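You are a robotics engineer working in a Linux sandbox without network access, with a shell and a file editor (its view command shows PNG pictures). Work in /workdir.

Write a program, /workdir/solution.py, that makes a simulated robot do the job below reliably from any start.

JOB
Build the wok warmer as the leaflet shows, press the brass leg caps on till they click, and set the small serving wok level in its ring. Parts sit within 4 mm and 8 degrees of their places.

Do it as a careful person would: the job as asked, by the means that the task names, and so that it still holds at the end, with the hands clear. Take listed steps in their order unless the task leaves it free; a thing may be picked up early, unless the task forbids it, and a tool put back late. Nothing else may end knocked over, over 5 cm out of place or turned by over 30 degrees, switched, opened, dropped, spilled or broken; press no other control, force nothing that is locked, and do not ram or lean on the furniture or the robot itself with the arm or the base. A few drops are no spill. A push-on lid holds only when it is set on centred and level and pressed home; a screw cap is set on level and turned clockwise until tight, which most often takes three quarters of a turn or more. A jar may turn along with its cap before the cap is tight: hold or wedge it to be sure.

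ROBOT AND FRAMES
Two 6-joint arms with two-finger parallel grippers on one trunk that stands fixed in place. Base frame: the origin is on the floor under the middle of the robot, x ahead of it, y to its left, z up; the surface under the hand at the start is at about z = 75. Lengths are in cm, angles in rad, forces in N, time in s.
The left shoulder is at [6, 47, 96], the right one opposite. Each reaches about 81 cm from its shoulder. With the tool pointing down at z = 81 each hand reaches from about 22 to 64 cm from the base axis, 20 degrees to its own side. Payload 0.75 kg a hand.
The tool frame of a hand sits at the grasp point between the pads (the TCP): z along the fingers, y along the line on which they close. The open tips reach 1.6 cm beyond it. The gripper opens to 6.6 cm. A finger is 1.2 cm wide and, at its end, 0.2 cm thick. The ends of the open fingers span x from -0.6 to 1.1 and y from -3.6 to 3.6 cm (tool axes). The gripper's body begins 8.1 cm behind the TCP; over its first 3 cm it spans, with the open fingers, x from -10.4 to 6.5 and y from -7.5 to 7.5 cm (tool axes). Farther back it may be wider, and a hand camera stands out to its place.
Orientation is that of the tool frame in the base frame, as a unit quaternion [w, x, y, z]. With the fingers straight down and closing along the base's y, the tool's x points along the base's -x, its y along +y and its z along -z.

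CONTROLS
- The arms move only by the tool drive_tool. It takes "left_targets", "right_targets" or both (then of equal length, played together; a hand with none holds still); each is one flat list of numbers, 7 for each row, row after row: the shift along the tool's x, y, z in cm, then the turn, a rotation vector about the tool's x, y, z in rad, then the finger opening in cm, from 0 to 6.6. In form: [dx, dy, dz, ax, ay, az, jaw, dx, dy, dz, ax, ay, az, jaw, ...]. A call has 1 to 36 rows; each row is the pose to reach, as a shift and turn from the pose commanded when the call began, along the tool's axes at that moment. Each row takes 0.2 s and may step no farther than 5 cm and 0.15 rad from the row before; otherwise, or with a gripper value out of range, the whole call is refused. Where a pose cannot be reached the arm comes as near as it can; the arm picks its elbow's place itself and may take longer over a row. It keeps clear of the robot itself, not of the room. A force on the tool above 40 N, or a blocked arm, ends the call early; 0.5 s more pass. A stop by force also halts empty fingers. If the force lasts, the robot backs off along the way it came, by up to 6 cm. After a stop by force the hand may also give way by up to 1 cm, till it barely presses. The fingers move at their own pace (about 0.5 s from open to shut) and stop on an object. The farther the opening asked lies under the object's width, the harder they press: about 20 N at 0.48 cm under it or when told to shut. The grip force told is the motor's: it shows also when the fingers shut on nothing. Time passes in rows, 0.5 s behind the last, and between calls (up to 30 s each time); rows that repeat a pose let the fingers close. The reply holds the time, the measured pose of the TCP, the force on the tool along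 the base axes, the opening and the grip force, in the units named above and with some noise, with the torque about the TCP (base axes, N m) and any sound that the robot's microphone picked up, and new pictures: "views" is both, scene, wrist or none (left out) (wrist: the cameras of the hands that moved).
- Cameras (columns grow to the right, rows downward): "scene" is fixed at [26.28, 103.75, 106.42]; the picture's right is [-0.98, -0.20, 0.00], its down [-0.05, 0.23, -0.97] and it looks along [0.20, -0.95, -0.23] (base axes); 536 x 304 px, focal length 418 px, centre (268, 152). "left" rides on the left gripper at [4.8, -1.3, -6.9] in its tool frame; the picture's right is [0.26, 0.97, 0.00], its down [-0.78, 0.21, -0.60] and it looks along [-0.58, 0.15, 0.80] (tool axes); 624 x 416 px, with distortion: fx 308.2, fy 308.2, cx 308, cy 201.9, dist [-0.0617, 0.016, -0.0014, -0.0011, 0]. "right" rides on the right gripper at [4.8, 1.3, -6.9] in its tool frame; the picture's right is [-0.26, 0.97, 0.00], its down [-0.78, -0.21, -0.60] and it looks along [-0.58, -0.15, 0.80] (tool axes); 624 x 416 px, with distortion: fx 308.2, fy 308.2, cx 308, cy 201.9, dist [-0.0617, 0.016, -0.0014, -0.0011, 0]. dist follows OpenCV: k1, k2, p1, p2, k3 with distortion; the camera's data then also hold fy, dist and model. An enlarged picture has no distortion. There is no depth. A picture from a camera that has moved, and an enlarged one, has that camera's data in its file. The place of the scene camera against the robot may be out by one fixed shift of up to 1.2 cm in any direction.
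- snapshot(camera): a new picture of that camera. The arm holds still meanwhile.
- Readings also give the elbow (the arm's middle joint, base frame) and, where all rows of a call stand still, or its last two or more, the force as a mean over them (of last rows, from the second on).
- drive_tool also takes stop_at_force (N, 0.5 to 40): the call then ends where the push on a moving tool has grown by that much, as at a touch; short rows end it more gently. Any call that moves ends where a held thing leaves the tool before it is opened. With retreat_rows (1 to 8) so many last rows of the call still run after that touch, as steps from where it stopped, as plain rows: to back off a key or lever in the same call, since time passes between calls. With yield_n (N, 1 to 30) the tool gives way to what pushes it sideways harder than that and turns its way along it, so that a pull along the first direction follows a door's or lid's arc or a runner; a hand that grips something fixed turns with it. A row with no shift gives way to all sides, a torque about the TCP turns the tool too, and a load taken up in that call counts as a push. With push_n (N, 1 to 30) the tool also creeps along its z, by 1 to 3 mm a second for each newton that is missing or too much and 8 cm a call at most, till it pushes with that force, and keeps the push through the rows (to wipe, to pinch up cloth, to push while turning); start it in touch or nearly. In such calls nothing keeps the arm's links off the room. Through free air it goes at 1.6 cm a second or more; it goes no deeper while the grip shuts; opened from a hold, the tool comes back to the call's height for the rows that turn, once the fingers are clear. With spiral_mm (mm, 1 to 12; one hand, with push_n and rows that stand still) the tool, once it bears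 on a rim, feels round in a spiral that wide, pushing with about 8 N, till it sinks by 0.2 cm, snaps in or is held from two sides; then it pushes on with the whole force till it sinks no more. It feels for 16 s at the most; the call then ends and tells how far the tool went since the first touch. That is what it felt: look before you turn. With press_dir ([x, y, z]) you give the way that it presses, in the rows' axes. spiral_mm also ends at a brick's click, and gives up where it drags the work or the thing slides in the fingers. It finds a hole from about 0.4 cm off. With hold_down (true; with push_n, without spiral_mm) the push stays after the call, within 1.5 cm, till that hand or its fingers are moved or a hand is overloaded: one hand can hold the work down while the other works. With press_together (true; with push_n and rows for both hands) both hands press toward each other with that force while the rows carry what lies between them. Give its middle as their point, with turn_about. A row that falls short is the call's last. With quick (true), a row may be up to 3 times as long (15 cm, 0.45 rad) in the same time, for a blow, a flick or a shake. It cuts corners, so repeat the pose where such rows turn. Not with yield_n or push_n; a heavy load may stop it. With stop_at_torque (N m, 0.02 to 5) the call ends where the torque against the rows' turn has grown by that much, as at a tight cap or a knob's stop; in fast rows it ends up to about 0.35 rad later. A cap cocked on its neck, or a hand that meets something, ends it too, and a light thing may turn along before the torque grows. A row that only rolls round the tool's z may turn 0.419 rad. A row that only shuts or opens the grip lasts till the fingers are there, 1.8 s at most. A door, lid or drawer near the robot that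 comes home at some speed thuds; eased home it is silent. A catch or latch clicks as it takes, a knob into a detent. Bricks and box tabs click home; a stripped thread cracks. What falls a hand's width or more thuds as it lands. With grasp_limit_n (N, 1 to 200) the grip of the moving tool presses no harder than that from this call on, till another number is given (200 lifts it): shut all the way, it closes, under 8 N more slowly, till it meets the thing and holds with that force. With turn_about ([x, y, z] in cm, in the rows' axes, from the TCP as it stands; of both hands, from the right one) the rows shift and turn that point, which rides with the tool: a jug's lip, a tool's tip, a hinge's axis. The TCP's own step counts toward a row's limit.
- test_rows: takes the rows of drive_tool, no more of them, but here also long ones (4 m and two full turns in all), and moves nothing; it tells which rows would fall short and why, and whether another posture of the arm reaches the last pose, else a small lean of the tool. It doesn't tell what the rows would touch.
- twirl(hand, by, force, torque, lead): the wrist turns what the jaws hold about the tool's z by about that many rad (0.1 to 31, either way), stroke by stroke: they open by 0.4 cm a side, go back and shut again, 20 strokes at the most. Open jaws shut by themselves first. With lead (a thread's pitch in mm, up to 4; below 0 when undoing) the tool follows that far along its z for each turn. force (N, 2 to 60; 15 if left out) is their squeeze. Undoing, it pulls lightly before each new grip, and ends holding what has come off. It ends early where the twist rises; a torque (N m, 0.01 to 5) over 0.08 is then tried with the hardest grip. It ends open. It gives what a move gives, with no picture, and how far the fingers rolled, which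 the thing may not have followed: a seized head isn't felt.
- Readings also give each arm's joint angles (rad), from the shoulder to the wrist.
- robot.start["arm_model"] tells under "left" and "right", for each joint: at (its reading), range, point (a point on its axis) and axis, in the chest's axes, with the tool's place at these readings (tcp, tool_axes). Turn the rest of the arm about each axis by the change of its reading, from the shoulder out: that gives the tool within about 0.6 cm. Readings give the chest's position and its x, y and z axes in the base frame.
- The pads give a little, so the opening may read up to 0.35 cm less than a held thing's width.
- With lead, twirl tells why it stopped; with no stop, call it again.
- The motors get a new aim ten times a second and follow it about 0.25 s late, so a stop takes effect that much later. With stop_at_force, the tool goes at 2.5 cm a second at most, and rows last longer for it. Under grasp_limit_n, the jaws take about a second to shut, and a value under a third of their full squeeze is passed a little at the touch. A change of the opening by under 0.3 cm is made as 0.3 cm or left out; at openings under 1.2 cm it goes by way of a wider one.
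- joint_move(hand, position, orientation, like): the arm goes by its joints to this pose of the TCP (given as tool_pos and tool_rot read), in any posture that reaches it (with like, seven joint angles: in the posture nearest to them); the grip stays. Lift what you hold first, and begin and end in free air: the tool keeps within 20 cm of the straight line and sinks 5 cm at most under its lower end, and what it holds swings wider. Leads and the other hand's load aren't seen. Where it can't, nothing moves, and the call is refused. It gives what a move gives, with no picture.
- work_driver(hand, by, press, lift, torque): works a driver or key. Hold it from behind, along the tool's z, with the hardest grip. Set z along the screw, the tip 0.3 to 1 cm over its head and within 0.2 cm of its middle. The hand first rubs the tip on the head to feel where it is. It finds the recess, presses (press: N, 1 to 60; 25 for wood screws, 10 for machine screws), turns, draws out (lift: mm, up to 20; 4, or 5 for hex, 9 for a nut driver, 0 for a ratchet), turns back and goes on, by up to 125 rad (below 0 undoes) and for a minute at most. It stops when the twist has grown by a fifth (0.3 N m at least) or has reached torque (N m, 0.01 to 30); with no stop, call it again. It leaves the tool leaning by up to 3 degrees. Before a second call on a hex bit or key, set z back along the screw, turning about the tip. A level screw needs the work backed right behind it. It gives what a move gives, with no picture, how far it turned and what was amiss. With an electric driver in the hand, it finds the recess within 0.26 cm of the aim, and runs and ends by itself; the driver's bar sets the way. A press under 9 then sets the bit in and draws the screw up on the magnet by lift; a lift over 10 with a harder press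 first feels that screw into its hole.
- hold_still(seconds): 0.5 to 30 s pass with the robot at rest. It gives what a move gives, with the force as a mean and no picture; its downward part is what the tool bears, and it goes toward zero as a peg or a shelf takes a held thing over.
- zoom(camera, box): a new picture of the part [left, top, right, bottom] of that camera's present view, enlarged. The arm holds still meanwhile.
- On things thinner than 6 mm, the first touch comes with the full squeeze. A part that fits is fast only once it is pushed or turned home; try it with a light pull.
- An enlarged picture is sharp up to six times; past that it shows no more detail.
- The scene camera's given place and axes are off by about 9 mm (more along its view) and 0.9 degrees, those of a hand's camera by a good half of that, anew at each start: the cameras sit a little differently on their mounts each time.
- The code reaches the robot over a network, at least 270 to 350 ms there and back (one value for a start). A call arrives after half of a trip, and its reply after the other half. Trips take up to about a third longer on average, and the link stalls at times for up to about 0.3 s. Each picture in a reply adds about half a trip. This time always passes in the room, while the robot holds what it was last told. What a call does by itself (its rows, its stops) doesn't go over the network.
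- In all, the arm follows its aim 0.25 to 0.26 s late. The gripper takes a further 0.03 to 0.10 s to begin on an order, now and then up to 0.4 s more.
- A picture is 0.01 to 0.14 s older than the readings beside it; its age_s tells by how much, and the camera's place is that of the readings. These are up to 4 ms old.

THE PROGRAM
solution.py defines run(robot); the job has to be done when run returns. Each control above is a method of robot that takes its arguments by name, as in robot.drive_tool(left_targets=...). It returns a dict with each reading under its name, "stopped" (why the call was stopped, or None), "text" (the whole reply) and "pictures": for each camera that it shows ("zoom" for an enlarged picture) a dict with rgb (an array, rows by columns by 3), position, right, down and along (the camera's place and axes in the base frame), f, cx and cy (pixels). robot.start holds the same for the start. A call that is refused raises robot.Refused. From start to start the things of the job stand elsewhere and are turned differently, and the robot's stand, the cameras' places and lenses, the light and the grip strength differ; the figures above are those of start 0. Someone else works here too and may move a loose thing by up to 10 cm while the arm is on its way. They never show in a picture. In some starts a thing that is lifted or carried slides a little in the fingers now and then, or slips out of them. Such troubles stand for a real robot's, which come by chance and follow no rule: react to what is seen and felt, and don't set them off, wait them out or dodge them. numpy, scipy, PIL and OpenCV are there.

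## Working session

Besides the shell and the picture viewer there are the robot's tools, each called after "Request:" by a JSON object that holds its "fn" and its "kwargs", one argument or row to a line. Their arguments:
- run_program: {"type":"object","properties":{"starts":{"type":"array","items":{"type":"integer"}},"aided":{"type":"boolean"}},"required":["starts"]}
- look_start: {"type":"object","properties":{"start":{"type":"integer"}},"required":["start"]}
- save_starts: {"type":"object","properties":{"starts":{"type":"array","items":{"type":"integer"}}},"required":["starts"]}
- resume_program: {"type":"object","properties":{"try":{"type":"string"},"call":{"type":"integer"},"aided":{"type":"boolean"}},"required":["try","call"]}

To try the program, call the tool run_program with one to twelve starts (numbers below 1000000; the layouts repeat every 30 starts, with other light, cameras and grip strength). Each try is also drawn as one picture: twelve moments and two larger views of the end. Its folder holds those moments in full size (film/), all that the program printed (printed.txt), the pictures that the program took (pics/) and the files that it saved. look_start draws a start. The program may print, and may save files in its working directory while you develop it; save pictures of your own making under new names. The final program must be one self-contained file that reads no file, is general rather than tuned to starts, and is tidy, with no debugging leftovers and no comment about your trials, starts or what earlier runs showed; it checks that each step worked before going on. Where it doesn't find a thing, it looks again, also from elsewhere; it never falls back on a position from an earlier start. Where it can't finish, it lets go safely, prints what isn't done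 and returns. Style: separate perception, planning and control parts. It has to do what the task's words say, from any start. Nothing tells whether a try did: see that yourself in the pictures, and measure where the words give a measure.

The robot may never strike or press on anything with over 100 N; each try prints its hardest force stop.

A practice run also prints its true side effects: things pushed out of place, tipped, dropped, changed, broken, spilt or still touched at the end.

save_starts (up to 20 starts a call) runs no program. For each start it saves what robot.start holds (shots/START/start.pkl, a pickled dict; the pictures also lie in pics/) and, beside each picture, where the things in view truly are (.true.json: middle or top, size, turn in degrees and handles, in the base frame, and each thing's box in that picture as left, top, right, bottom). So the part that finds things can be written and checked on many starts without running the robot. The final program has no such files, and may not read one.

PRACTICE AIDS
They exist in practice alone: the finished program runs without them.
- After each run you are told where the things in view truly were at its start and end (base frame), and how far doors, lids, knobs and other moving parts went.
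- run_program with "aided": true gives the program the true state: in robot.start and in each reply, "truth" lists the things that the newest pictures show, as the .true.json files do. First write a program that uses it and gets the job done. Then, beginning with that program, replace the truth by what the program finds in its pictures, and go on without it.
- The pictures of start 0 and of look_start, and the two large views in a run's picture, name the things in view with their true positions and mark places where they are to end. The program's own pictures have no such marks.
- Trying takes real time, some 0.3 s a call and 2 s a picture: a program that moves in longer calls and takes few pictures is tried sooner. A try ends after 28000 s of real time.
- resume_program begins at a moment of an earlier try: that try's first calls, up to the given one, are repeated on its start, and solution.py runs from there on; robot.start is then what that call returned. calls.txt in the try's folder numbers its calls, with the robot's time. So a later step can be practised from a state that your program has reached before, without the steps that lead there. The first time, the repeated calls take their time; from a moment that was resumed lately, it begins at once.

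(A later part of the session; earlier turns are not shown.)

View /workdir/m.png

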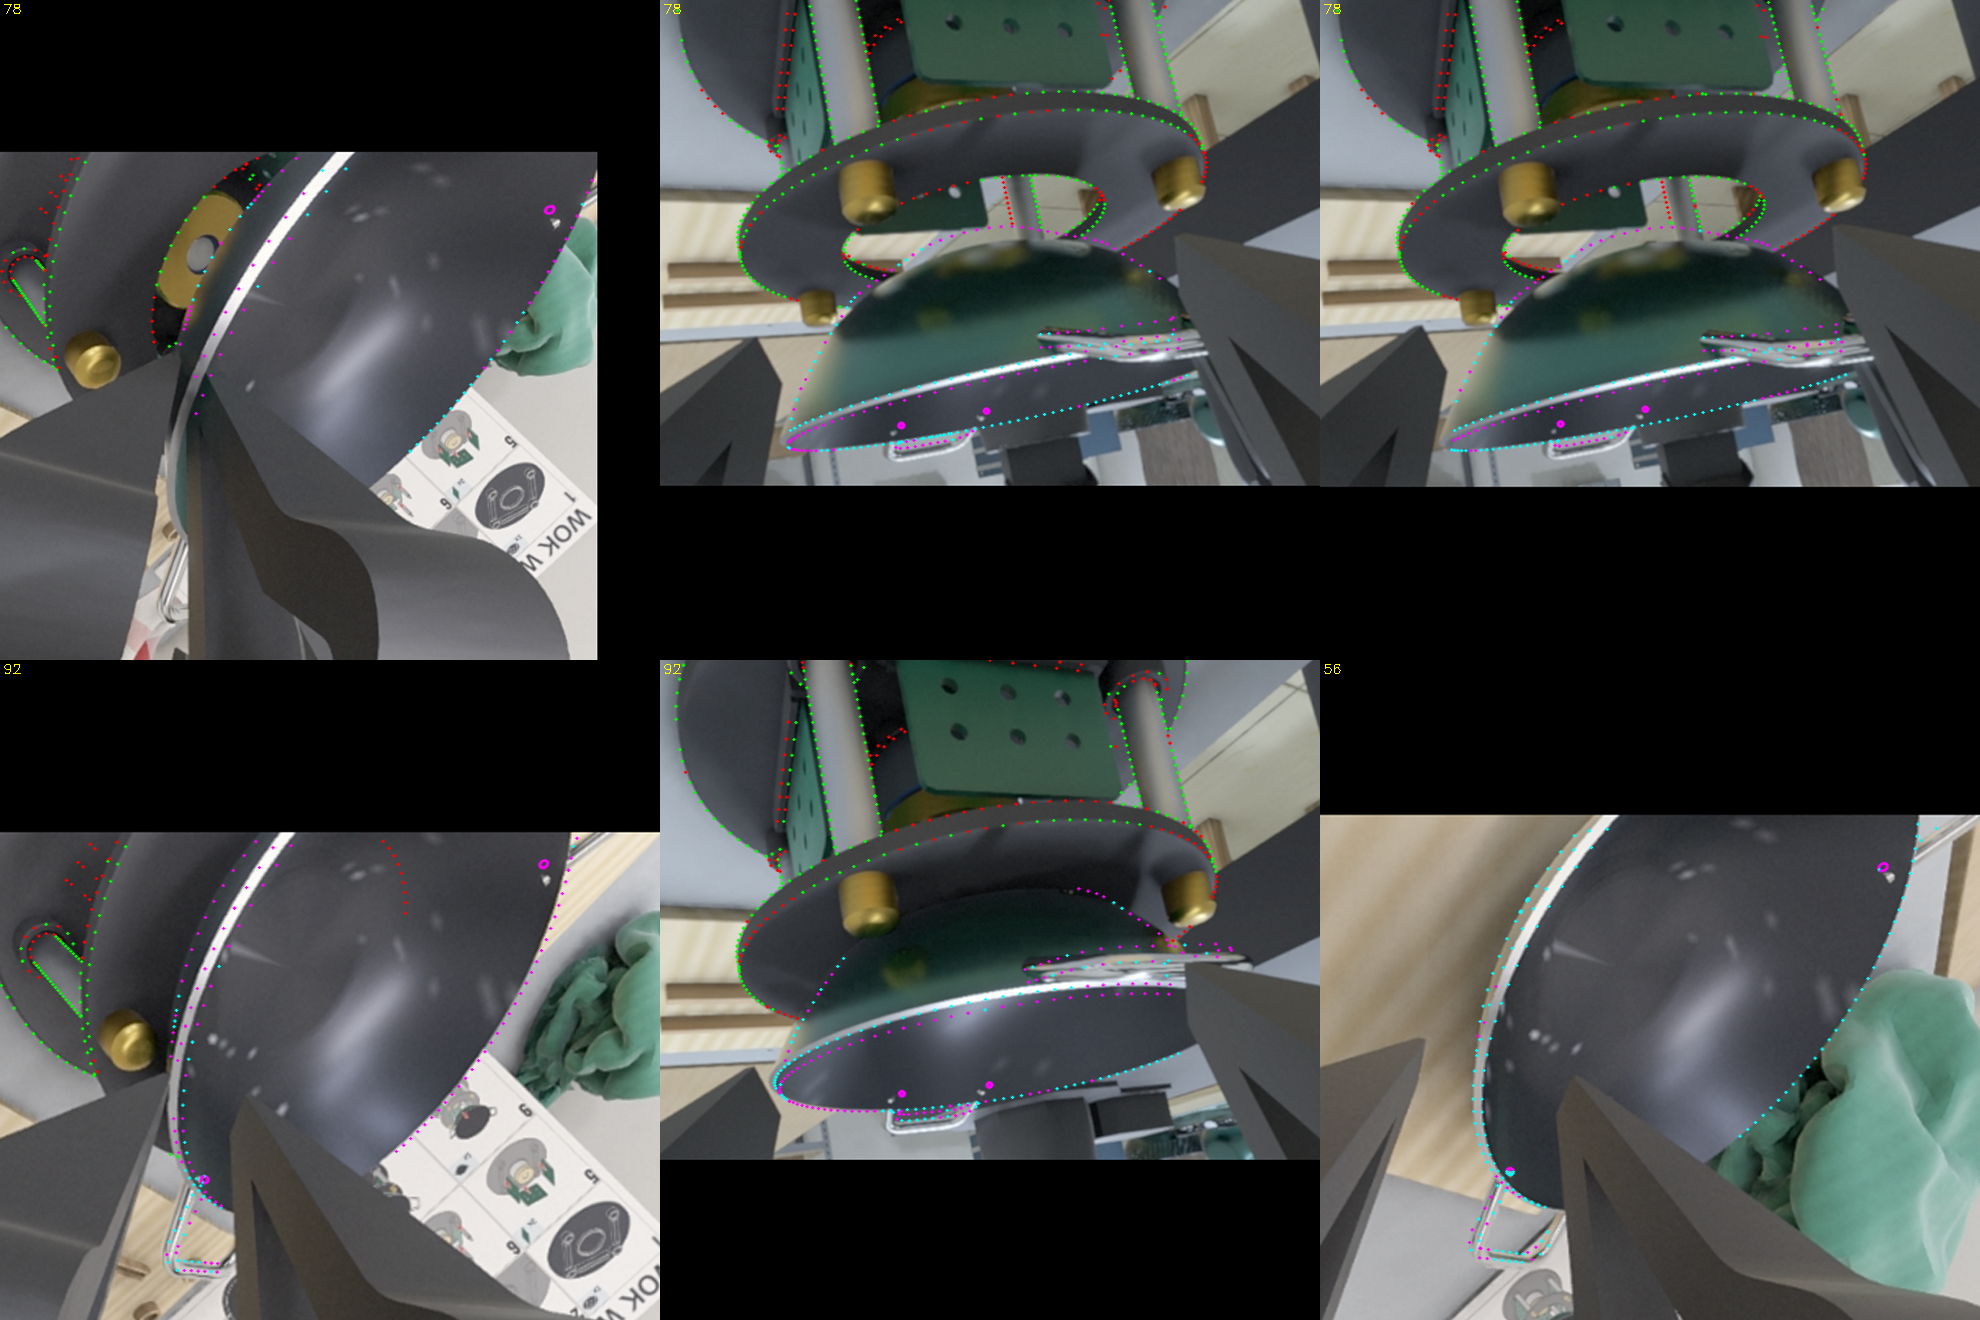

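```bash
cd /workdir; cat src/00_header.py src/10_geometry.py src/30_solids.py src/40_shapes.py
```

```text
"""Builds the wok warmer as its leaflet shows, presses the leg caps on and sets the wok in its ring."""

from dataclasses import dataclass
from functools import cached_property
from itertools import islice

import cv2
import numpy as np
from scipy.spatial import ConvexHull, cKDTree
from scipy.spatial.transform import Rotation
# ----------------------------------------------------------------------------
# Geometry: poses are 4 x 4 matrices, lengths in cm, angles in rad
# ----------------------------------------------------------------------------

UP = np.array([0.0, 0.0, 1.0])


def unit(v):
    v = np.asarray(v, float)
    return v / (np.linalg.norm(v, axis=-1, keepdims=True) + 1e-12)


def wrap(angle, period=2 * np.pi):
    return (angle + period / 2) % period - period / 2


def heading(angle):
    return np.array([np.cos(angle), np.sin(angle), 0.0])


def azimuth(v):
    return np.arctan2(v[1], v[0])


def angle_between(a, b):
    return np.arccos(np.clip(unit(a) @ unit(b), -1, 1))


def pose(position=(0, 0, 0), rotation=None):
    T = np.eye(4)
    T[:3, 3] = position
    if rotation is not None:
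        T[:3, :3] = rotation
    return T


def shift(x=0.0, y=0.0, z=0.0):
    return pose((x, y, z))


def turn(vector):
    return pose(rotation=cv2.Rodrigues(np.asarray(vector, float))[0])


def turn_x(a):
    c, s = np.cos(a), np.sin(a)
    return np.array([[1, 0, 0, 0], [0, c, -s, 0], [0, s, c, 0], [0, 0, 0, 1.0]])


def turn_y(a):
    c, s = np.cos(a), np.sin(a)
    return np.array([[c, 0, s, 0], [0, 1, 0, 0], [-s, 0, c, 0], [0, 0, 0, 1.0]])


def turn_z(a):
    c, s = np.cos(a), np.sin(a)
    return np.array([[c, -s, 0, 0], [s, c, 0, 0], [0, 0, 1, 0], [0, 0, 0, 1.0]])


def rotation_vector(T):
    return Rotation.from_matrix(T[:3, :3]).as_rotvec()


def inverse(T):
    return pose(-T[:3, :3].T @ T[:3, 3], T[:3, :3].T)


def apply(T, points):
    """The points moved by a pose, or by each of an array of poses."""
    return np.asarray(points) @ np.swapaxes(T[..., :3, :3], -1, -2) + (T[:3, 3] if T.ndim == 2 else T[..., None, :3, 3])


def twisted(T, twist):
    """T shifted by twist[:3] and turned about its own origin by twist[3:], in base axes."""
    return pose(T[:3, 3] + twist[:3], turn(twist[3:])[:3, :3] @ T[:3, :3])


def difference(T, origin):
    """The twist that takes `origin` to T."""
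    return np.r_[T[:3, 3] - origin[:3, 3], rotation_vector(T @ inverse(origin))]


def level_distance(a, b):
    return np.linalg.norm(np.asarray(a)[..., :2] - np.asarray(b)[..., :2], axis=-1)


def turns_about_z(count):
    return np.array([turn_z(2 * np.pi * k / count) for k in range(count)])


def raised(T, height):
    return shift(z=height) @ T


def frame(position, z_axis, x_hint=(1.0, 0.0, 0.0)):
    """The pose with this z axis whose x axis lies nearest to the hint."""
    z = unit(z_axis)
    y = np.cross(z, x_hint)
    y = unit(y if np.linalg.norm(y) > 1e-6 else np.cross(z, (0.0, 1.0, 0.0)))
    return pose(position, np.stack([np.cross(y, z), y, z], 1))


def tilt_of(T):
    return angle_between(T[:3, 2], UP)


def yaw_of(T):
    return azimuth(T[:3, 0])


def tool_pose(position, facing, pitch=0.0):
    """A hand that points down, its camera looking toward `facing`, its tips swung ahead by `pitch`."""
    return pose(position) @ turn_z(facing) @ turn_y(np.pi - pitch)


def transfer(origin, point):
    """The matrix that restates a twist about `origin` as one about `point`."""
    A = np.eye(6)
    A[:3, 3:] = np.cross(np.eye(3), np.asarray(point) - origin).T
    return A


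def freedom(shifts, turns, axes=np.eye(4), pivot=None, origin=None):
    """Six twists of one standard deviation each, along and about `axes`; the turns go about `pivot`."""
    A = np.kron(np.eye(2), axes[:3, :3]) * np.r_[np.broadcast_to(shifts, 3), np.broadcast_to(turns, 3)]
    return A if pivot is None else transfer(pivot, origin) @ A


def circle(radius, count, centre=(0.0, 0.0, 0.0)):
    """Points of a level circle, with their tangents and outward normals."""
    angles = (np.arange(count) + 0.5) * 2 * np.pi / count
    outward = np.stack([np.cos(angles), np.sin(angles), 0 * angles], 1)
    return centre + radius * outward, np.cross(UP, outward), outward


def segment(a, b, count):
    """Points of a straight line, with their tangents."""
    a, b = np.asarray(a, float), np.asarray(b, float)
    return a + (b - a) * ((np.arange(count) + 0.5) / count)[:, None], np.tile(unit(b - a), (count, 1))


def grid(*axes):
    return np.stack(np.meshgrid(*axes, indexing="ij"), -1).reshape(-1, len(axes)).astype(float)


def thinned(points, count):
    return points[::len(points) // count + 1]


def straight(A, B, step=1.5):
    """Poses from A (left out) to B along a line."""
    twist = difference(B, A)
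    count = int(np.ceil(max(np.linalg.norm(twist[:3]) / step, np.linalg.norm(twist[3:]) / 0.08, 1e-6)))
    return np.array([twisted(A, twist * (k + 1) / count) for k in range(count)])
# ----------------------------------------------------------------------------
# Solids: what can be touched, and what hides other things from a camera
# ----------------------------------------------------------------------------

class Hull:
    """The convex solid round some corners."""

    def __init__(self, corners):
        self.corners = np.asarray(corners, float)
        bevels = unit([d for d in grid(*[(-1, 0, 1)] * 3) if 0 < np.abs(d).sum() < 3])
        normals = np.unique(np.vstack([ConvexHull(self.corners).equations[:, :3], bevels]).round(3) + 0.0, axis=0)
        self.normals, self.limits = normals, (self.corners @ normals.T).max(0)

    def distance(self, points):
        return (points @ self.normals.T - self.limits).max(-1)

    def hides(self, eye, points, margin=0.0):
        at_eye = self.normals @ eye - self.limits - margin
        at_points = points @ self.normals.T - self.limits - margin
        crossing = at_eye / (at_eye - at_points + 1e-12)
        enters = np.where(at_eye > 0, np.where(at_points < 0, crossing, 2.0), 0.0).max(-1)
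        leaves = np.where((at_eye <= 0) & (at_points > 0), crossing, 1.0).min(-1)
        return enters < leaves

    def surface(self, spacing):
        low, high = self.corners.min(0), self.corners.max(0)
        points = grid(*[np.linspace(a, b, int((b - a) / spacing) + 2) for a, b in zip(low, high)])
        return points[np.abs(self.distance(points)) < 0.01]


def box(x, y, z):
    return Hull(grid(x, y, z))


class Lathe:
    """A solid turned about z from a closed profile of (radius, height), listed anticlockwise."""

    def __init__(self, *profile):
        self.starts = np.array(profile, float)
        self.steps = np.roll(self.starts, -1, 0) - self.starts
        self.normals = unit(self.steps[:, ::-1] * (1, -1))

    def hides(self, eye, points, margin=0.0):
        rays = unit(eye - points)
        (r, z), (dr, dz) = self.starts.T, self.steps.T
        reach, slope = dz * r + dr * (points[:, 2:] - z), dr * rays[:, 2:]
        a = dz ** 2 * (rays[:, :2] ** 2).sum(1, keepdims=True) - slope ** 2
        b = dz ** 2 * (points[:, :2] * rays[:, :2]).sum(1, keepdims=True) - reach * slope
        c = dz ** 2 * (points[:, :2] ** 2).sum(1, keepdims=True) - reach ** 2
        root = np.sqrt(np.maximum(b * b - a * c, 0))
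        t = np.stack([-b - root, -b + root]) / np.where(np.abs(a) < 1e-12, 1e-12, a)
        hits = points[:, None] + t[..., None] * rays[:, None]
        offsets = np.stack([np.hypot(hits[..., 0], hits[..., 1]), hits[..., 2]], -1) - self.starts
        along = (offsets * self.steps).sum(-1) / (self.steps ** 2).sum(-1)
        on_face = (np.abs((offsets * self.normals).sum(-1)) < 1e-3) & (along >= 0) & (along <= 1)
        return (on_face & (t > 0.04) & (t < np.linalg.norm(eye - points, axis=1)[:, None])).any((0, 2))

    def surface(self, spacing):
        rings = [start + step * k for start, step in zip(self.starts, self.steps)
                 for k in np.linspace(0, 1, int(np.linalg.norm(step) / spacing) + 1, endpoint=False)]
        return np.vstack([circle(r, int(2 * np.pi * r / spacing) + 4, (0, 0, z))[0] for r, z in rings])

    def outline(self, eye, spacing):
        """Creases and contours as (points, tangents, outward normals, whether it is a contour)."""
        found = []
        for k, ((r, z), (dr, dz), after) in enumerate(zip(self.starts, self.steps, self.normals)):
            before = self.normals[k - 1]
            if r > 0:
                points, tangents, outward = circle(r, max(int(2 * np.pi * r / spacing), 14), (0, 0, z))
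                first, second = (n[0] * outward + n[1] * UP for n in (before, after))
                front = [((eye - points) * n).sum(1) > 0 for n in (first, second)]
                convex = before[0] * after[1] - before[1] * after[0] > 0
                contour = (front[0] != front[1]) & convex
                keep = contour | (front[0] & front[1] & (before @ after < 0.85))
                found.append([a[keep] for a in (points, tangents, unit(first + second), contour)])
            lever = after[0] * np.hypot(eye[0], eye[1])
            height = after @ (r, z - eye[2])
            if abs(height) < abs(lever) and r + dr / 2 > 0 and after[0] > 0:
                count = int(np.hypot(dr, dz) / spacing) + 1
                for side in (-1, 1):
                    outward = heading(azimuth(eye) + side * np.arccos(height / lever))
                    ends = r * outward + z * UP, (r + dr) * outward + (z + dz) * UP
                    found.append([*segment(*ends, count), np.tile(after[0] * outward + after[1] * UP, (count, 1)),
                                  np.ones(count, bool)])
        points, tangents, normals, contour = (np.concatenate(a) for a in zip(*found))
        seen = ~self.hides(eye, points + 0.02 * normals)
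        return points[seen], tangents[seen], normals[seen], contour[seen]


class Hand:
    """The gripper's shape in its tool frame. The middle of the fingertips is not quite on the tool's axis."""

    TIP_X, TIP_Z, WIDEST = 0.35, 1.63, 6.6
    FINGER = Hull(np.vstack([grid((-0.17, 0.87), (-0.07, 0.08), (TIP_Z,)), grid((-2.9, 2.0), (0.45, 2.2), (-3.3,)),
                             grid((-3.2, 3.0), (0.6, 2.7), (-4.8,)), grid((-2.2, 2.2), (0.6, 3.0), (-7.4,))]))
    BODY = (box((-2.2, 2.2), (-7.6, 7.6), (-9.9, -7.3)), box((-2.6, 2.6), (-2.6, 2.6), (-22.0, -9.9)),
            box((-10.5, -2.0), (-3.2, 3.2), (-13.6, -9.4)))
    CAMERA = box((2.0, 6.7), (-2.6, 2.6), (-9.4, -6.9))
    MIRROR = np.diag([1.0, -1.0, 1.0, 1.0])

    @classmethod
    def fingers(cls, opening):
        return [(side @ shift(y=opening / 2), cls.FINGER) for side in (np.eye(4), cls.MIRROR)]

    @classmethod
    def solids(cls, opening):
        return cls.fingers(opening) + [(np.eye(4), hull) for hull in (*cls.BODY, cls.CAMERA)]

    @classmethod
    def corners(cls, opening):
        return np.vstack([apply(place, hull.corners) for place, hull in cls.solids(opening)])


def moved(T, solids):
    return [(T @ place, solid) for place, solid in solids]


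def hidden(solids, eye, points, margin=0.0):
    result = np.zeros(len(points), bool)
    for place, solid in solids:
        back = inverse(place)
        result |= solid.hides(apply(back, eye), apply(back, points), margin)
    return result
# ----------------------------------------------------------------------------
# The parts' shapes. Each has its origin in the middle of its underside, z up
# ----------------------------------------------------------------------------

# Directions in (log red, log green, log blue) in which a material differs from its surroundings.
ANY = np.zeros(3)
DARK = -np.ones(3) / 3
BRASS = np.array([0.8, 0.0, -0.8])
BLUE = np.array([-0.6, 0.0, 0.6])
GREEN = np.array([-1.0, 1.0, 0.0])
WOOD = np.array([1.0, 0.0, -1.0])


def edges(points, tangents, outward, tint):
    """Rows of 12 numbers: points of an edge, its direction, its outer side and the tint of its inner side."""
    return np.hstack([points, tangents, *(np.broadcast_to(a, points.shape) for a in (outward, tint))])


def moved_edges(T, rows):
    return edges(apply(T, rows[:, :3]), rows[:, 3:6] @ T[:3, :3].T, rows[:, 6:9] @ T[:3, :3].T, rows[:, 9:])


class Shape:
    """A rigid thing as cameras and hands meet it."""

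    def __init__(self, name, solids, tint):
        self.name, self.solids, self.tint = name, solids, tint
        self.cloud = np.vstack([apply(place, solid.surface(0.45)) for place, solid in solids])
        self.height = self.cloud[:, 2].max()
        self.middle = np.array([0.0, 0.0, self.height / 2])
        self.size = np.linalg.norm(self.cloud - self.middle, axis=1).max()
        self.spacing = 0.1 + self.size / 25
        self.faint = 0.1 if tint.any() else 0.04  # a contrast that only half counts as an edge of it

    def resting(self, turned):
        """The shape turned like this, lying on z = 0 with its middle over the origin."""
        middle = apply(turned, self.middle)
        return shift(-middle[0], -middle[1], -apply(turned, self.cloud)[:, 2].min()) @ turned

    def lying(self, count=12):
        return [self.resting(turn_z(2 * np.pi * k / count) @ turn_x(np.pi / 2)) for k in range(count)]

    def standing(self):
        return [np.eye(4)]

    def restings(self):
        """All ways in which it may come to rest."""
        return self.standing() + [self.resting(turn_x(np.pi))] + self.lying()


class Turned(Shape):
    def __init__(self, name, tint, *profile):
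        self.body = Lathe(*profile)
        self.radius = self.body.starts[:, 0].max()
        super().__init__(name, [(np.eye(4), self.body)], tint)

    def outline(self, eye):
        points, tangents, normals, contour = self.body.outline(eye, self.spacing)
        return edges(points, tangents, normals, contour[:, None] * self.tint)


class Cell(Turned):
    DOT = 0.825

    def outline(self, eye):
        dot = edges(*circle(self.DOT, 16, (0, 0, self.height)), -BLUE)
        return np.vstack([super().outline(eye), dot[:len(dot) * int(eye[2] > self.height)]])


class Ring(Turned):
    HOLE = 0.435

    def standing(self):
        """Flat, or on battens."""
        return [shift(z=z) @ turn_z(a) for z in (0, 1.2) for a in np.arange(4) * np.pi / 8]

    restings = standing

    def outline(self, eye):
        face = self.height if eye[2] > self.height else 0.0
        holes = [edges(*circle(self.HOLE, 14, (x, y, face)), ANY) for x, y in Base.SOCKETS]
        return np.vstack([super().outline(eye), *holes])


class Wok(Turned):
    """The handles lie along x."""

    HANDLE = np.array([[7.7, -2.15, 5.35], [10.4, -2.1, 6.0], [11.0, -1.5, 6.12],
                       [11.0, 1.5, 6.12], [10.4, 2.1, 6.0], [7.7, 2.15, 5.35]])
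    RIVETS = grid((-7.7, 7.7), (-2.25, 2.25), (5.39,))
    WIRE, RIVET = 0.17, 0.115

    def standing(self):
        return [turn_z(a) for a in np.arange(10) * np.pi / 10]

    restings = standing

    def outline(self, eye):
        found = []
        for side in (-1, 1):
            for a, b in zip(self.HANDLE[:-1] * (side, 1, 1), self.HANDLE[1:] * (side, 1, 1)):
                points, tangents = segment(a, b, int(np.linalg.norm(b - a) / 0.4))
                across = unit(np.cross(tangents, eye - points))
                found += [edges(points + s * self.WIRE * across, tangents, s * across, ANY) for s in (-1, 1)]
        wires = np.vstack(found)
        found = [super().outline(eye), wires[~self.body.hides(eye, wires[:, :3])]]
        for rivet in self.RIVETS[~self.body.hides(eye, self.RIVETS * (0.96, 0.96, 1))]:
            found.append(moved_edges(frame(rivet, eye - rivet), edges(*circle(self.RIVET, 12), -DARK)))
        return np.vstack(found)


class Plate(Shape):
    """It stands in the x-z plane."""

    HALF_WIDTH, HALF_THICK, HEIGHT, CORNER, HOLE = 3.5, 0.15, 5.6, 0.5, 0.28
    HOLES = grid((-2.0, 0.0, 2.0), (0.0,), (2.0, 3.6))

    def __init__(self):
        body = box((-self.HALF_WIDTH, self.HALF_WIDTH), (-self.HALF_THICK, self.HALF_THICK), (0, self.HEIGHT))
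        super().__init__("wind plate", [(np.eye(4), body)], GREEN)
        inner = np.array([self.HALF_WIDTH, 0, self.HEIGHT / 2]) - (self.CORNER, 0, self.CORNER)
        rounded = circle(1, 12)[0][:, [0, 2, 1]]
        anchors, outward = [np.sign(rounded) * inner], [rounded]
        for out, along in (((1, 0, 0), (0, 0, 1)), ((0, 0, 1), (1, 0, 0))):
            for side in (np.array(out), -np.array(out)):
                anchors.append(segment((side - along) * inner, (side + along) * inner, 18)[0])
                outward.append(np.tile(side, (18, 1)))
        self.outward = np.vstack(outward)
        self.border = self.middle + np.vstack(anchors) + self.CORNER * self.outward

    def restings(self):
        return self.lying(24)

    def outline(self, eye):
        face = np.array([0.0, np.copysign(1, eye[1]), 0.0])
        near, tangents = self.HALF_THICK * face, np.cross(self.outward, face)
        facing = ((eye - self.border) * self.outward).sum(1) > 0
        found = [edges(self.border - near, tangents, self.outward - face, GREEN)[facing],
                 edges(self.border + near, tangents, self.outward + face, ~facing[:, None] * GREEN)]
        for hole in self.HOLES:
            points, tangents, outward = (a[:, [0, 2, 1]] for a in circle(self.HOLE, 10))
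            sharp = (outward @ (eye - hole) > 0) & (unit(eye - hole) @ face > 0.6)
            found.append(edges(points + near + hole, tangents, outward, -GREEN)[sharp])
        return np.vstack(found)


class Base(Shape):
    """The slots lie toward +x, +y and -x; the side toward -y is open. The outline is the same on all four sides."""

    RADIUS, FLOOR, BEVELS = 9.8, 1.0, (0.215, 0.935)
    SOCKETS = grid((-5.5, 5.5), (-5.5, 5.5))
    SOCKET = (0.735, 1.12, FLOOR, 2.2)
    SEAT = (2.985, 3.27, FLOOR, 1.59)
    SIDES = turns_about_z(4) @ shift(5.8) @ turn_z(np.pi / 2)
    SLOTS, OPEN = SIDES[:3], 3
    SLOT_LENGTH, SLOT_MOUTH, SLOT_WIDTH, SLOT_TOP = 3.89, 0.35, 0.605, 2.05

    def __init__(self, detailed=True):
        disc = Lathe((0, 0), (self.RADIUS, 0), (self.RADIUS, self.FLOOR), (0, self.FLOOR))
        wall = box((-self.SLOT_LENGTH, self.SLOT_LENGTH), (self.SLOT_MOUTH, self.SLOT_WIDTH), (self.FLOOR, self.SLOT_TOP))
        solids = [(np.eye(4), disc), (np.eye(4), tube(*self.SEAT))]
        solids += [(shift(x, y), tube(*self.SOCKET)) for x, y in self.SOCKETS]
        solids += [(slot @ turn_z(a), wall) for slot in self.SLOTS for a in (0, np.pi)]
        super().__init__("base", solids, DARK)
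        found = []
        for centre, (inner, outer, _, top), count in [((0, 0), self.SEAT, 36)] + [(c, self.SOCKET, 14) for c in self.SOCKETS]:
            found += [edges(*circle(outer, count, (*centre, top)), -DARK), edges(*circle(inner, count, (*centre, top - 0.07)), DARK)]
        for slot in self.SIDES:
            for offset, tint in ((self.SLOT_WIDTH, -DARK), (self.SLOT_MOUTH, DARK)):
                for side in (-1, 1):
                    ends = apply(slot, [(x, side * offset, self.SLOT_TOP) for x in (-3.2, 3.2)])
                    found.append(edges(*segment(*ends, 8), side * slot[:3, 1], tint))
        self.details = np.vstack(found) if detailed else np.zeros((0, 12))

    def outline(self, eye):
        points, tangents, outward = circle(self.RADIUS, 100)
        points[:, 2] = np.where(((eye - points) * outward).sum(1) > 0, *self.BEVELS)
        return np.vstack([edges(points, tangents, outward, DARK), self.details])


class Board(Shape):
    """A wooden board with racks on it; its length lies along x."""

    THICKNESS, RACK_TOP = 0.9, 2.1

    def __init__(self, name, length, width, racks):
        self.half = np.array([length, width]) / 2
        super().__init__(name, [(np.eye(4), box((-length / 2, length / 2), (-width / 2, width / 2), (0, self.THICKNESS)))]
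                         + racks, WOOD)
        on_edge = (np.abs(self.cloud[:, :2]) > self.half - 0.01).any(1)
        self.cloud = self.cloud[self.cloud[:, 2] > self.THICKNESS + np.where(on_edge, -0.01, 0.01)]
        self.solids, self.faint = racks, 0.03

    def standing(self):
        return [turn_z(a) for a in np.linspace(-0.18, 0.18, 7)]

    def outline(self, eye):
        corners = np.array([(-1, -1, 0), (1, -1, 0), (1, 1, 0), (-1, 1, 0)]) * (*self.half, 0)
        found = []
        for a, b in zip(corners, np.roll(corners, -1, 0)):
            points, tangents = segment(a, b, 30)
            outward = np.cross(tangents[0], UP)
            found.append(edges(points + UP * self.THICKNESS * (outward @ (eye - a) < 0), tangents, outward, WOOD))
        return np.vstack(found)


class Assembly:
    """Shapes at fixed poses, as one shape for the cameras. Only the landmarks among them lend it their edges."""

    def __init__(self, members, landmarks):
        self.members, self.landmarks = members, landmarks

    def outline(self, eye):
        found = []
        for k, (place, shape) in enumerate(self.members):
            if shape in self.landmarks:
                rows = moved_edges(place, shape.outline(apply(inverse(place), eye)))
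                others = [solid for T, other in self.members[:k] + self.members[k + 1:] for solid in moved(T, other.solids)]
                found.append(rows[~hidden(others, eye, rows[:, :3])])
        return np.vstack(found)


def rack(half_length, half_width):
    return box((-half_length, half_length), (-half_width, half_width), (Board.THICKNESS, Board.RACK_TOP))


def tube(inner, outer, bottom, top):
    return Lathe((inner, bottom), (outer, bottom), (outer, top), (inner, top))


BASE = Base()
RIM = Base(detailed=False)
PLATE = Plate()
HOLDER = Turned("burner holder", ANY, (0, 0), (2.75, 0), (2.845, 0.1), (2.845, 2.6), (2.71, 2.6), (2.565, 2.4), (2.565, 0.3), (0, 0.3))
CELL = Cell("fuel cell", BLUE, (0, 0), (2.4, 0), (2.47, 0.1), (2.44, 3.4), (0, 3.4))
COLLAR = Turned("flame collar", BRASS, (2.72, 0), (2.84, 0), (2.84, 1.035), (2.69, 1.2), (0.99, 1.2), (0.99, 0.88), (2.57, 0.88), (2.57, 0.15))
LEG = Turned("leg", ANY, (0, 0), (0.58, 0), (0.7, 0.12), (0.7, 7.8), (0.35, 7.8), (0.35, 9.0), (0.175, 9.4), (0, 9.4))
CAP = Turned("leg cap", BRASS, (0.49, 0), (0.8, 0), (0.8, 1.09), (0.69, 1.26), (0.5, 1.36), (0, 1.39), (0, 1.1), (0.4, 1.1), (0.4, 0.15))
RING = Ring("wok ring", DARK, (5.2, 0), (8.9, 0), (8.9, 0.55), (5.2, 0.55))
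WOK = Wok("wok", ANY, (0, 0), (2.85, 0), (5.36, 1.5), (6.6, 3.0), (7.65, 4.5), (8.2, 5.77), (8.4, 5.92), (8.26, 6.15),
          (7.4, 4.55), (6.45, 3.1), (5.18, 1.7), (2.85, 0.3), (0, 0.3))

PLATE_RACKS = [shift(5, y, Board.THICKNESS) for y in (-7, 0, 7)]
LEG_RACKS = [shift(14, y, Board.THICKNESS) for y in (-9, -3, 3, 9)]
PARTS_BOARD = Board("parts board", 35, 27, [(shift(*T[:2, 3]), rack(4.0, 0.6)) for T in PLATE_RACKS]
                    + [(T, tube(0.78, 1.15, 0, Board.RACK_TOP - Board.THICKNESS)) for T in LEG_RACKS])
WOK_BOARD = Board("wok board", 39, 25, [(shift(-10, y), rack(8.9, 0.5)) for y in (-3.2, 3.2)])
```

```bash
cd /workdir; cat src/50_vision.py src/52_search.py src/55_calibration.py
```

```text
# ----------------------------------------------------------------------------
# Vision: pictures, and fitting a shape's edges to them
# ----------------------------------------------------------------------------

class View:
    """A picture with the true pose of its camera and the solids of the hands that may be in the way."""

    def __init__(self, picture, camera, fingers, other_hand, margin):
        self.rgb = picture["rgb"]
        self.size = np.array(self.rgb.shape[1::-1])
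        self.focal = picture["f"]
        self.centre = np.array([picture["cx"], picture["cy"]]) - 0.5
        self.distortion = np.array(picture.get("dist", np.zeros(5)), float)
        self.camera, self.fingers, self.other_hand, self.margin = camera, fingers, other_hand, margin
        self.play = np.zeros((6, 0))  # twists about the eye by which all in this picture may be off
        self.blurs = {}

    def correct(self, change):
        self.camera, self.fingers = change @ self.camera, moved(change, self.fingers)

    def play_of(self, shape, T):
        """Twists by which a shape at T may seem off in this view alone; a wrong size shifts it along the line of sight."""
        deeper = (0.005 + 0.035 / shape.size) * (apply(T, shape.middle) - self.eye)
        return np.c_[transfer(self.eye, T[:3, 3]) @ self.play, np.r_[deeper, 0, 0, 0]]

    @property
    def hands(self):
        return self.fingers + self.other_hand

    @property
    def eye(self):
        return self.camera[:3, 3]

    def colours(self, blur=0.8):
        """Logarithms of red, green and blue."""
        if blur not in self.blurs:
            self.blurs[blur] = np.log(cv2.GaussianBlur(self.rgb.astype(np.float32), (0, 0), blur) + 20)
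        return self.blurs[blur]

    def project(self, points):
        """Pixels of points; those beside or behind the camera land far outside the picture."""
        local = (points - self.eye) @ self.camera[:3, :3]
        depth = np.maximum(local[..., 2], 1e-3)
        x, y = np.clip(local[..., 0] / depth, -1.6, 1.6), np.clip(local[..., 1] / depth, -1.6, 1.6)
        k1, k2, p1, p2, _ = self.distortion
        rr = x * x + y * y
        radial = 1 + rr * (k1 + rr * k2)
        return self.centre + self.focal * np.stack([x * radial + 2 * p1 * x * y + p2 * (rr + 2 * x * x),
                                                    y * radial + p1 * (rr + 2 * y * y) + 2 * p2 * x * y], -1)

    def rays(self, pixels):
        normalised = (np.asarray(pixels, float).reshape(-1, 1, 2) - self.centre) / self.focal
        xy = cv2.undistortPoints(normalised, np.eye(3), self.distortion)[:, 0]
        return unit(np.c_[xy, np.ones(len(xy))] @ self.camera[:3, :3].T)

    def on_level(self, pixels, height):
        rays = self.rays(pixels)
        return self.eye + rays * ((height - self.eye[2]) / np.minimum(rays[:, 2], -0.02))[:, None]

    def shows(self, points, solids=()):
        pixels = self.project(points)
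        seen = ((pixels > 3) & (pixels < self.size - 4)).all(1)
        seen[seen] = ~hidden(self.hands, self.eye, points[seen], self.margin)
        seen[seen] = ~hidden(solids, self.eye, points[seen])
        return seen

    @cached_property
    def free_cells(self):
        """For cells of 4 x 4 pixels, with a border round them, whether no hand covers them."""
        width, height = self.size // 4
        far = self.eye + 45 * self.rays(grid(np.arange(height), np.arange(width))[:, ::-1] * 4 + 1.5)
        covered = hidden(self.hands, self.eye, far, self.margin).reshape(height, width).astype(np.uint8)
        return np.pad(cv2.dilate(covered, np.ones((3, 3))) == 0, 1)

    def is_free(self, pixels):
        cells = np.clip(pixels / 4 + 1, 0, self.size // 4 + 1).astype(int)
        return self.free_cells[cells[..., 1], cells[..., 0]]


def sample(image, pixels):
    """Values of an image at a two-dimensional array of pixels."""
    return cv2.remap(image, pixels.astype(np.float32), None, cv2.INTER_LINEAR, borderMode=cv2.BORDER_REPLICATE)


class Outline:
    """The edge points of a shape at pose T that a view shows, and how they run in its picture."""

    def __init__(self, shape, T, view, solids=(), cropped=True):
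        rows = moved_edges(T, shape.outline(apply(inverse(T), view.eye)))
        self.offered = len(rows)
        if cropped:
            rows = rows[view.shows(rows[:, :3], solids)]
        self.points, tangents, outward, self.tints = np.split(rows, 4, 1)
        self.pixels = view.project(self.points)
        slopes = np.stack([view.project(self.points + 0.01 * axis) - self.pixels for axis in np.eye(3)], -1) / 0.01
        self.along = unit(np.einsum("nij,nj->ni", slopes, tangents))
        self.across = self.along[:, ::-1] * (1, -1)
        self.across *= np.where(np.einsum("ni,nij,nj->n", self.across, slopes, outward) < 0, -1, 1)[:, None]
        self.gradient = np.einsum("ni,nij->nj", self.across, slopes)


def contrast_of(change, tints):
    """How strongly changes of colour (points, samples, 3) speak for edges with these inner tints."""
    plain = np.hypot(change.mean(-1), 2 * change.std(-1))
    return np.where(tints.any(1)[:, None], np.einsum("nsc,nc->ns", change, tints), plain)


class Matches(Outline):
    """For each visible edge point of a shape, the strongest edges of a view that lie across from it."""

    STEPS = np.arange(-20, 21)
    KEPT, FAINT = 4, 0.012

    def __init__(self, shape, T, twists, spread, view, solids):
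        super().__init__(shape, T, view, solids)
        self.by_twist = np.hstack([self.gradient, np.cross(self.points - T[:3, 3], self.gradient)])
        self.jacobian = self.by_twist @ twists
        self.doubt = spread * np.linalg.norm(self.jacobian, axis=1)
        self.tolerance = np.maximum(0.7, 0.02 * np.linalg.norm(self.gradient, axis=1))
        self.offsets = self.strengths = np.zeros((0, self.KEPT))
        if len(self.points):
            self.search(view)

    def search(self, view):
        step = np.clip((2.5 * self.doubt + 2 * self.tolerance) / 19, 0.5, 4.0)
        blur = 0.8 * 2 ** int(np.log2(max(np.median(step) / 0.7, 1)))
        lines = self.pixels[:, None] + (step[:, None] * self.STEPS)[..., None] * self.across[:, None]
        colours = np.mean([sample(view.colours(blur), lines + k * blur * self.along[:, None]) for k in (-3, -1.5, 0, 1.5, 3)], 0)
        contrast = contrast_of((colours[:, :-2] - colours[:, 2:]) * (blur / 1.6 / step)[:, None, None], self.tints)
        steepness = contrast * np.exp(1.2 * colours[:, 1:-1].mean(-1))  # in logarithms an edge would lean to its dark side
        before, middle, after = steepness[:, :-2], steepness[:, 1:-1], steepness[:, 2:]
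        peaks = np.where((middle > before) & (middle >= after), np.maximum(contrast[:, 1:-1], 0), 0)
        exact = self.STEPS[2:-2] + 0.5 * (before - after) / np.minimum(before - 2 * middle + after, -1e-9)
        nearness = np.exp(-0.5 * (step[:, None] * self.STEPS[2:-2] / (2 * self.doubt + 3 * self.tolerance)[:, None]) ** 2)
        best = np.argsort(-peaks * nearness, 1)[:, :self.KEPT]
        peaks = np.take_along_axis(peaks, best, 1)
        self.offsets = np.take_along_axis(np.clip(exact, -20, 20), best, 1) * step[:, None]
        self.strengths = peaks ** 2 / (peaks ** 2 + self.FAINT ** 2) * (0.7 + 0.3 * peaks / (peaks.max(1, keepdims=True) + 1e-9))


@dataclass
class Fit:
    pose: np.ndarray
    support: float  # share of the visible edges that the pictures bear out
    seen: float  # share of the edges that the best view shows
    information: np.ndarray  # about a twist of the pose
    count: int = 1  # of the visible edge points


def best_of(fits):
    return max(fits, key=lambda fit: fit.support + 0.2 * np.log(fit.count))


def fit_shape(shape, views, guess, twists, solids=()):
    """The pose near `guess` at which the shape's edges meet those of the views.

    The columns of `twists` are the ways in which the guess may be off by one standard deviation;
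    `solids` may hide the shape.
    """
    random = np.random.default_rng(0)
    ways = [np.hstack([twists] + [other.play_of(shape, guess) * (other is view) for other in views if other.play.size])
            for view in views]
    count = ways[0].shape[1]
    state = np.zeros(count)
    for spread, tries in ((1.0, 40), (0.3, 16), (0.06, 4)):
        poses = [twisted(guess, way @ state) for way in ways]
        matches = [Matches(shape, T, transfer(guess[:3, 3], T[:3, 3]) @ way, spread, view, solids)
                   for T, way, view in zip(poses, ways, views)]
        J, doubt, tolerance, offsets, strengths, by_twist = (
            np.concatenate([getattr(m, name) for m in matches])
            for name in ("jacobian", "doubt", "tolerance", "offsets", "strengths", "by_twist"))
        if len(J) < 12:
            return Fit(guess, 0.0, 0.0, np.zeros((6, 6)))
        products = (J[:, :, None] * J[:, None]).reshape(len(J), -1)
        steps = random.normal(size=(tries, count)) * spread * (np.arange(tries) > 0)[:, None]
        for softness in (0.45, 0.35, 0.25, 0.17, 0.1, 0.05, 0.02, 0, 0, 0):
            width = np.hypot(softness * doubt, tolerance)
            closeness = strengths * np.exp(-0.5 * ((offsets - (steps @ J.T)[..., None]) / width[:, None]) ** 2)
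            weights = 0.3 * closeness / (closeness.sum(-1, keepdims=True) + 0.3) / width[:, None] ** 2
            normal = (weights.sum(-1) @ products).reshape(-1, count, count) + np.eye(count)
            steps = np.linalg.solve(normal, ((weights * offsets).sum(-1) @ J - state)[..., None])[..., 0]
        support = closeness.max(-1)
        best = np.argmax(0.3 * support.sum(1) - 0.5 * ((state + steps) ** 2).sum(1))
        state = state + steps[best]
    return Fit(twisted(guess, twists @ state[:twists.shape[1]]), support[best].mean(), max(len(m.pixels) / m.offered for m in matches),
               by_twist.T @ (weights[best].sum(-1)[:, None] * by_twist), len(J))
# ----------------------------------------------------------------------------
# Perception: sweeping a shape over the table to find where it may lie
# ----------------------------------------------------------------------------

def sweep(shape, resting, views, places, cell):
    """How well the views bear out the shape, lying as `resting` on each of the places; from 0 to about 1."""
    total, weight = np.zeros(len(places)), np.full(len(places), 0.6)
    tiles = np.unique(places[:, :2] // 10, axis=0, return_inverse=True)[1].ravel()
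    for view in views:
        blur = max(1.3, 5 * cell)
        slopes = [cv2.Sobel(view.colours(blur), -1, *order, scale=-blur / 8) for order in ((1, 0), (0, 1))]
        centres = view.project(places + apply(resting, shape.middle))
        in_view = (np.abs(centres - view.size / 2) < view.size / 2 + 6 * shape.size).all(1)
        for tile in np.unique(tiles[in_view]):
            here = np.flatnonzero(tiles == tile)
            middle = places[here].mean(0)
            outline = Outline(shape, pose(middle) @ resting, view, cropped=False)
            some = slice(None, None, outline.offered // 36 + 1)
            pixels = view.project(outline.points[some, None] + (places[here] - middle))
            rightward, downward = (sample(slope, pixels) for slope in slopes)
            across, along = (contrast_of(rightward * way[some, None, :1] + downward * way[some, None, 1:], outline.tints[some])
                             for way in (outline.across, outline.along))
            clear = (across - np.abs(along)) / (np.abs(across) + np.abs(along) + shape.faint)
            shown = view.is_free(pixels)
            nearness = 25 / max(np.linalg.norm(middle - view.eye), 20)
            total[here] += nearness * (clear * shown).mean(0)
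            weight[here] += nearness * shown.mean(0)
    return total / weight


def peaks(places, scores, apart, count):
    """Indices of the best places that lie at least this far apart."""
    found, scores = [], scores.copy()
    while len(found) < count and scores.max() > 0:
        found.append(scores.argmax())
        scores[np.linalg.norm(places - places[found[-1]], axis=1) < apart] = 0
    return found
# ----------------------------------------------------------------------------
# Perception: finding the base, and calibrating both arms on it
# ----------------------------------------------------------------------------

TABLE = 75.0


class Map:
    """A level patch of the work area as a picture from above."""

    def __init__(self, x_range, y_range, cell):
        self.cell = cell
        xs, ys = np.arange(*x_range, cell), np.arange(*y_range, cell)
        self.xy = grid(xs, ys).reshape(len(xs), len(ys), 2)

    def points(self, height):
        return np.dstack([self.xy, np.full(self.xy.shape[:2], height)])

    def read(self, view, height):
        """The view's colours at this height, and where the view shows them."""
        pixels = view.project(self.points(height))
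        return sample(view.colours(), pixels), view.is_free(pixels)

    def annulus(self, inner, outer):
        reach = np.arange(-int(outer / self.cell), int(outer / self.cell) + 1) * self.cell
        radii = np.hypot(reach[:, None], reach)
        return ((radii >= inner) & (radii <= outer)).astype(np.float32)

    def mean(self, values, valid, kernel):
        """Means of the valid values under a kernel, and the share of it that they fill."""
        total, count = (cv2.filter2D(a.astype(np.float32), -1, kernel, borderType=cv2.BORDER_CONSTANT)
                        for a in (values * valid, valid))
        return total / np.maximum(count, 0.5), count / kernel.sum()

    def peaks(self, score, apart, count, least):
        score, found = score.copy(), []
        while len(found) < count and score.max() > least:
            found.append(self.xy.reshape(-1, 2)[score.argmax()])
            score[np.linalg.norm(self.xy - found[-1], axis=-1) < apart] = -np.inf
        return found


def on_table(x, y, yaw=0.0, height=0.0):
    return shift(x, y, TABLE + height) @ turn_z(yaw)


def levelled(T):
    return on_table(*T[:2, 3], yaw_of(T))


def quarter_near(T, other):
    """The quarter turn of T that is turned most like the other pose."""
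    return max(T @ turns_about_z(4), key=lambda turned: turned[:3, 0] @ other[:3, 0])


def relief(view, T, solids):
    """For each side of the base at T, how uneven the picture is where a slot would be; NaN where that is hidden."""
    across = grid(np.linspace(-3.2, 3.2, 16), np.linspace(-0.7, 0.7, 5), (Base.SLOT_TOP,))
    found = np.full(4, np.nan)
    for k, points in enumerate(apply(T @ Base.SIDES, across)):
        shown = view.shows(points, solids).reshape(-1, 5).all(1)
        brightness = sample(view.colours(), view.project(points).reshape(-1, 5, 2)).mean(-1)
        if shown.sum() > 3:
            found[k] = np.median(np.abs(np.diff(brightness[shown], 2)).max(1))
    return found


def find_base(view, assembly, yaw, tilt=0.05):
    """Fits of the base, turned near to `yaw`, to the dark discs in a view whose camera may be turned wrong by `tilt`."""
    area = Map((15, 80), (-35, 50), 0.4)
    colours, valid = area.read(view, TABLE + 1)
    brightness = colours.mean(-1)
    disc, filled = area.mean(brightness, valid, area.annulus(0, 8.5))
    around, _ = area.mean(brightness, valid, area.annulus(11, 13))
    fits = []
    for x, y in area.peaks((around - disc) * (filled > 0.6), 10, 3, 0.2):
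        T = on_table(x, y)
        T = fit_shape(RIM, [view], T, freedom(0.5, 0) + freedom((0, 0, 25 * tilt), (tilt, tilt, 0))).pose
        doubt = freedom((0.2, 0.2, 0.3), (tilt / 2, tilt / 2, 0.1))
        fits.append(best_of([fit_shape(assembly, [view], T @ turn_z(yaw + a), doubt) for a in np.arange(-3, 4) * np.pi / 14]))
    return fits


class Calibration:
    """Fits the errors of both arms to all that their cameras have seen of the base.

    The unknowns are 18 errors for each arm and x, y and yaw of each place that the base has had.
    """

    UNMODELLED = np.array([0.03, 0.03, 0.03, 0.0015, 0.0015, 0.0015])

    def __init__(self, chains):
        self.chains = list(chains)
        self.state = np.zeros(36)
        self.prior = np.tile(1 / Kinematics.ERROR_SPREAD, 2)
        self.covariance = np.diag(self.prior ** -2.0)
        self.sightings = []

    def base_pose(self, index=None):
        index = len(self.state) - 3 if index is None else index
        return on_table(*self.state[index:index + 3])

    def new_place(self, T):
        self.state = np.r_[self.state, T[:2, 3], yaw_of(T)]
        self.prior = np.r_[self.prior, np.zeros(3)]
        self.covariance = np.pad(self.covariance, (0, 3))

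    def jacobian(self, chain, q, index):
        J = np.zeros((6, len(self.state)))
        first = 18 * self.chains.index(chain)
        J[:, first:first + 18] = chain.error_jacobian(q, self.base_pose(index)[:3, 3])
        J[[0, 1, 5], index + np.arange(3)] = -1
        return J

    def doubt(self, chain, q):
        """Twists by which the base may seem to be off in a picture taken at these joint readings."""
        J = self.jacobian(chain, q, len(self.state) - 3)
        return np.linalg.cholesky(J @ self.covariance @ J.T + np.diag(9 * self.UNMODELLED ** 2))

    def add(self, chain, q, fit):
        """Takes in a sighting. One that the errors can't explain means that the base has moved."""
        if any(sighting[0] is chain for sighting in self.sightings):
            seen = quarter_near(fit.pose, self.base_pose())
            surprise = np.linalg.norm(np.linalg.solve(self.doubt(chain, q), difference(seen, self.base_pose())))
        else:
            surprise = np.inf
        if surprise > 6:
            seen = fit.pose
            self.new_place(seen)
        spread = np.linalg.inv(fit.information + 1e-3 * np.eye(6)) + np.diag(self.UNMODELLED ** 2)
        whitening = np.linalg.inv(np.linalg.cholesky(spread))
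        self.sightings.append((chain, q, inverse(chain.camera(q)) @ seen, whitening, len(self.state) - 3))
        self.solve()
        return surprise

    def solve(self):
        for round_ in range(5):
            rows, misses = [np.diag(self.prior)], [self.prior * self.state]
            for chain, q, seen, whitening, index in self.sightings:
                miss = whitening @ difference(chain.camera(q) @ seen, self.base_pose(index))
                weight = (1 + (round_ > 1) * (miss @ miss) / 16) ** -0.5
                rows.append(weight * whitening @ self.jacobian(chain, q, index))
                misses.append(weight * miss)
            A = np.vstack(rows)
            self.covariance = np.linalg.inv(A.T @ A)
            self.state = self.state - self.covariance @ A.T @ np.concatenate(misses)
            for k, chain in enumerate(self.chains):
                chain.set_errors(self.state[18 * k:18 * k + 18])
```

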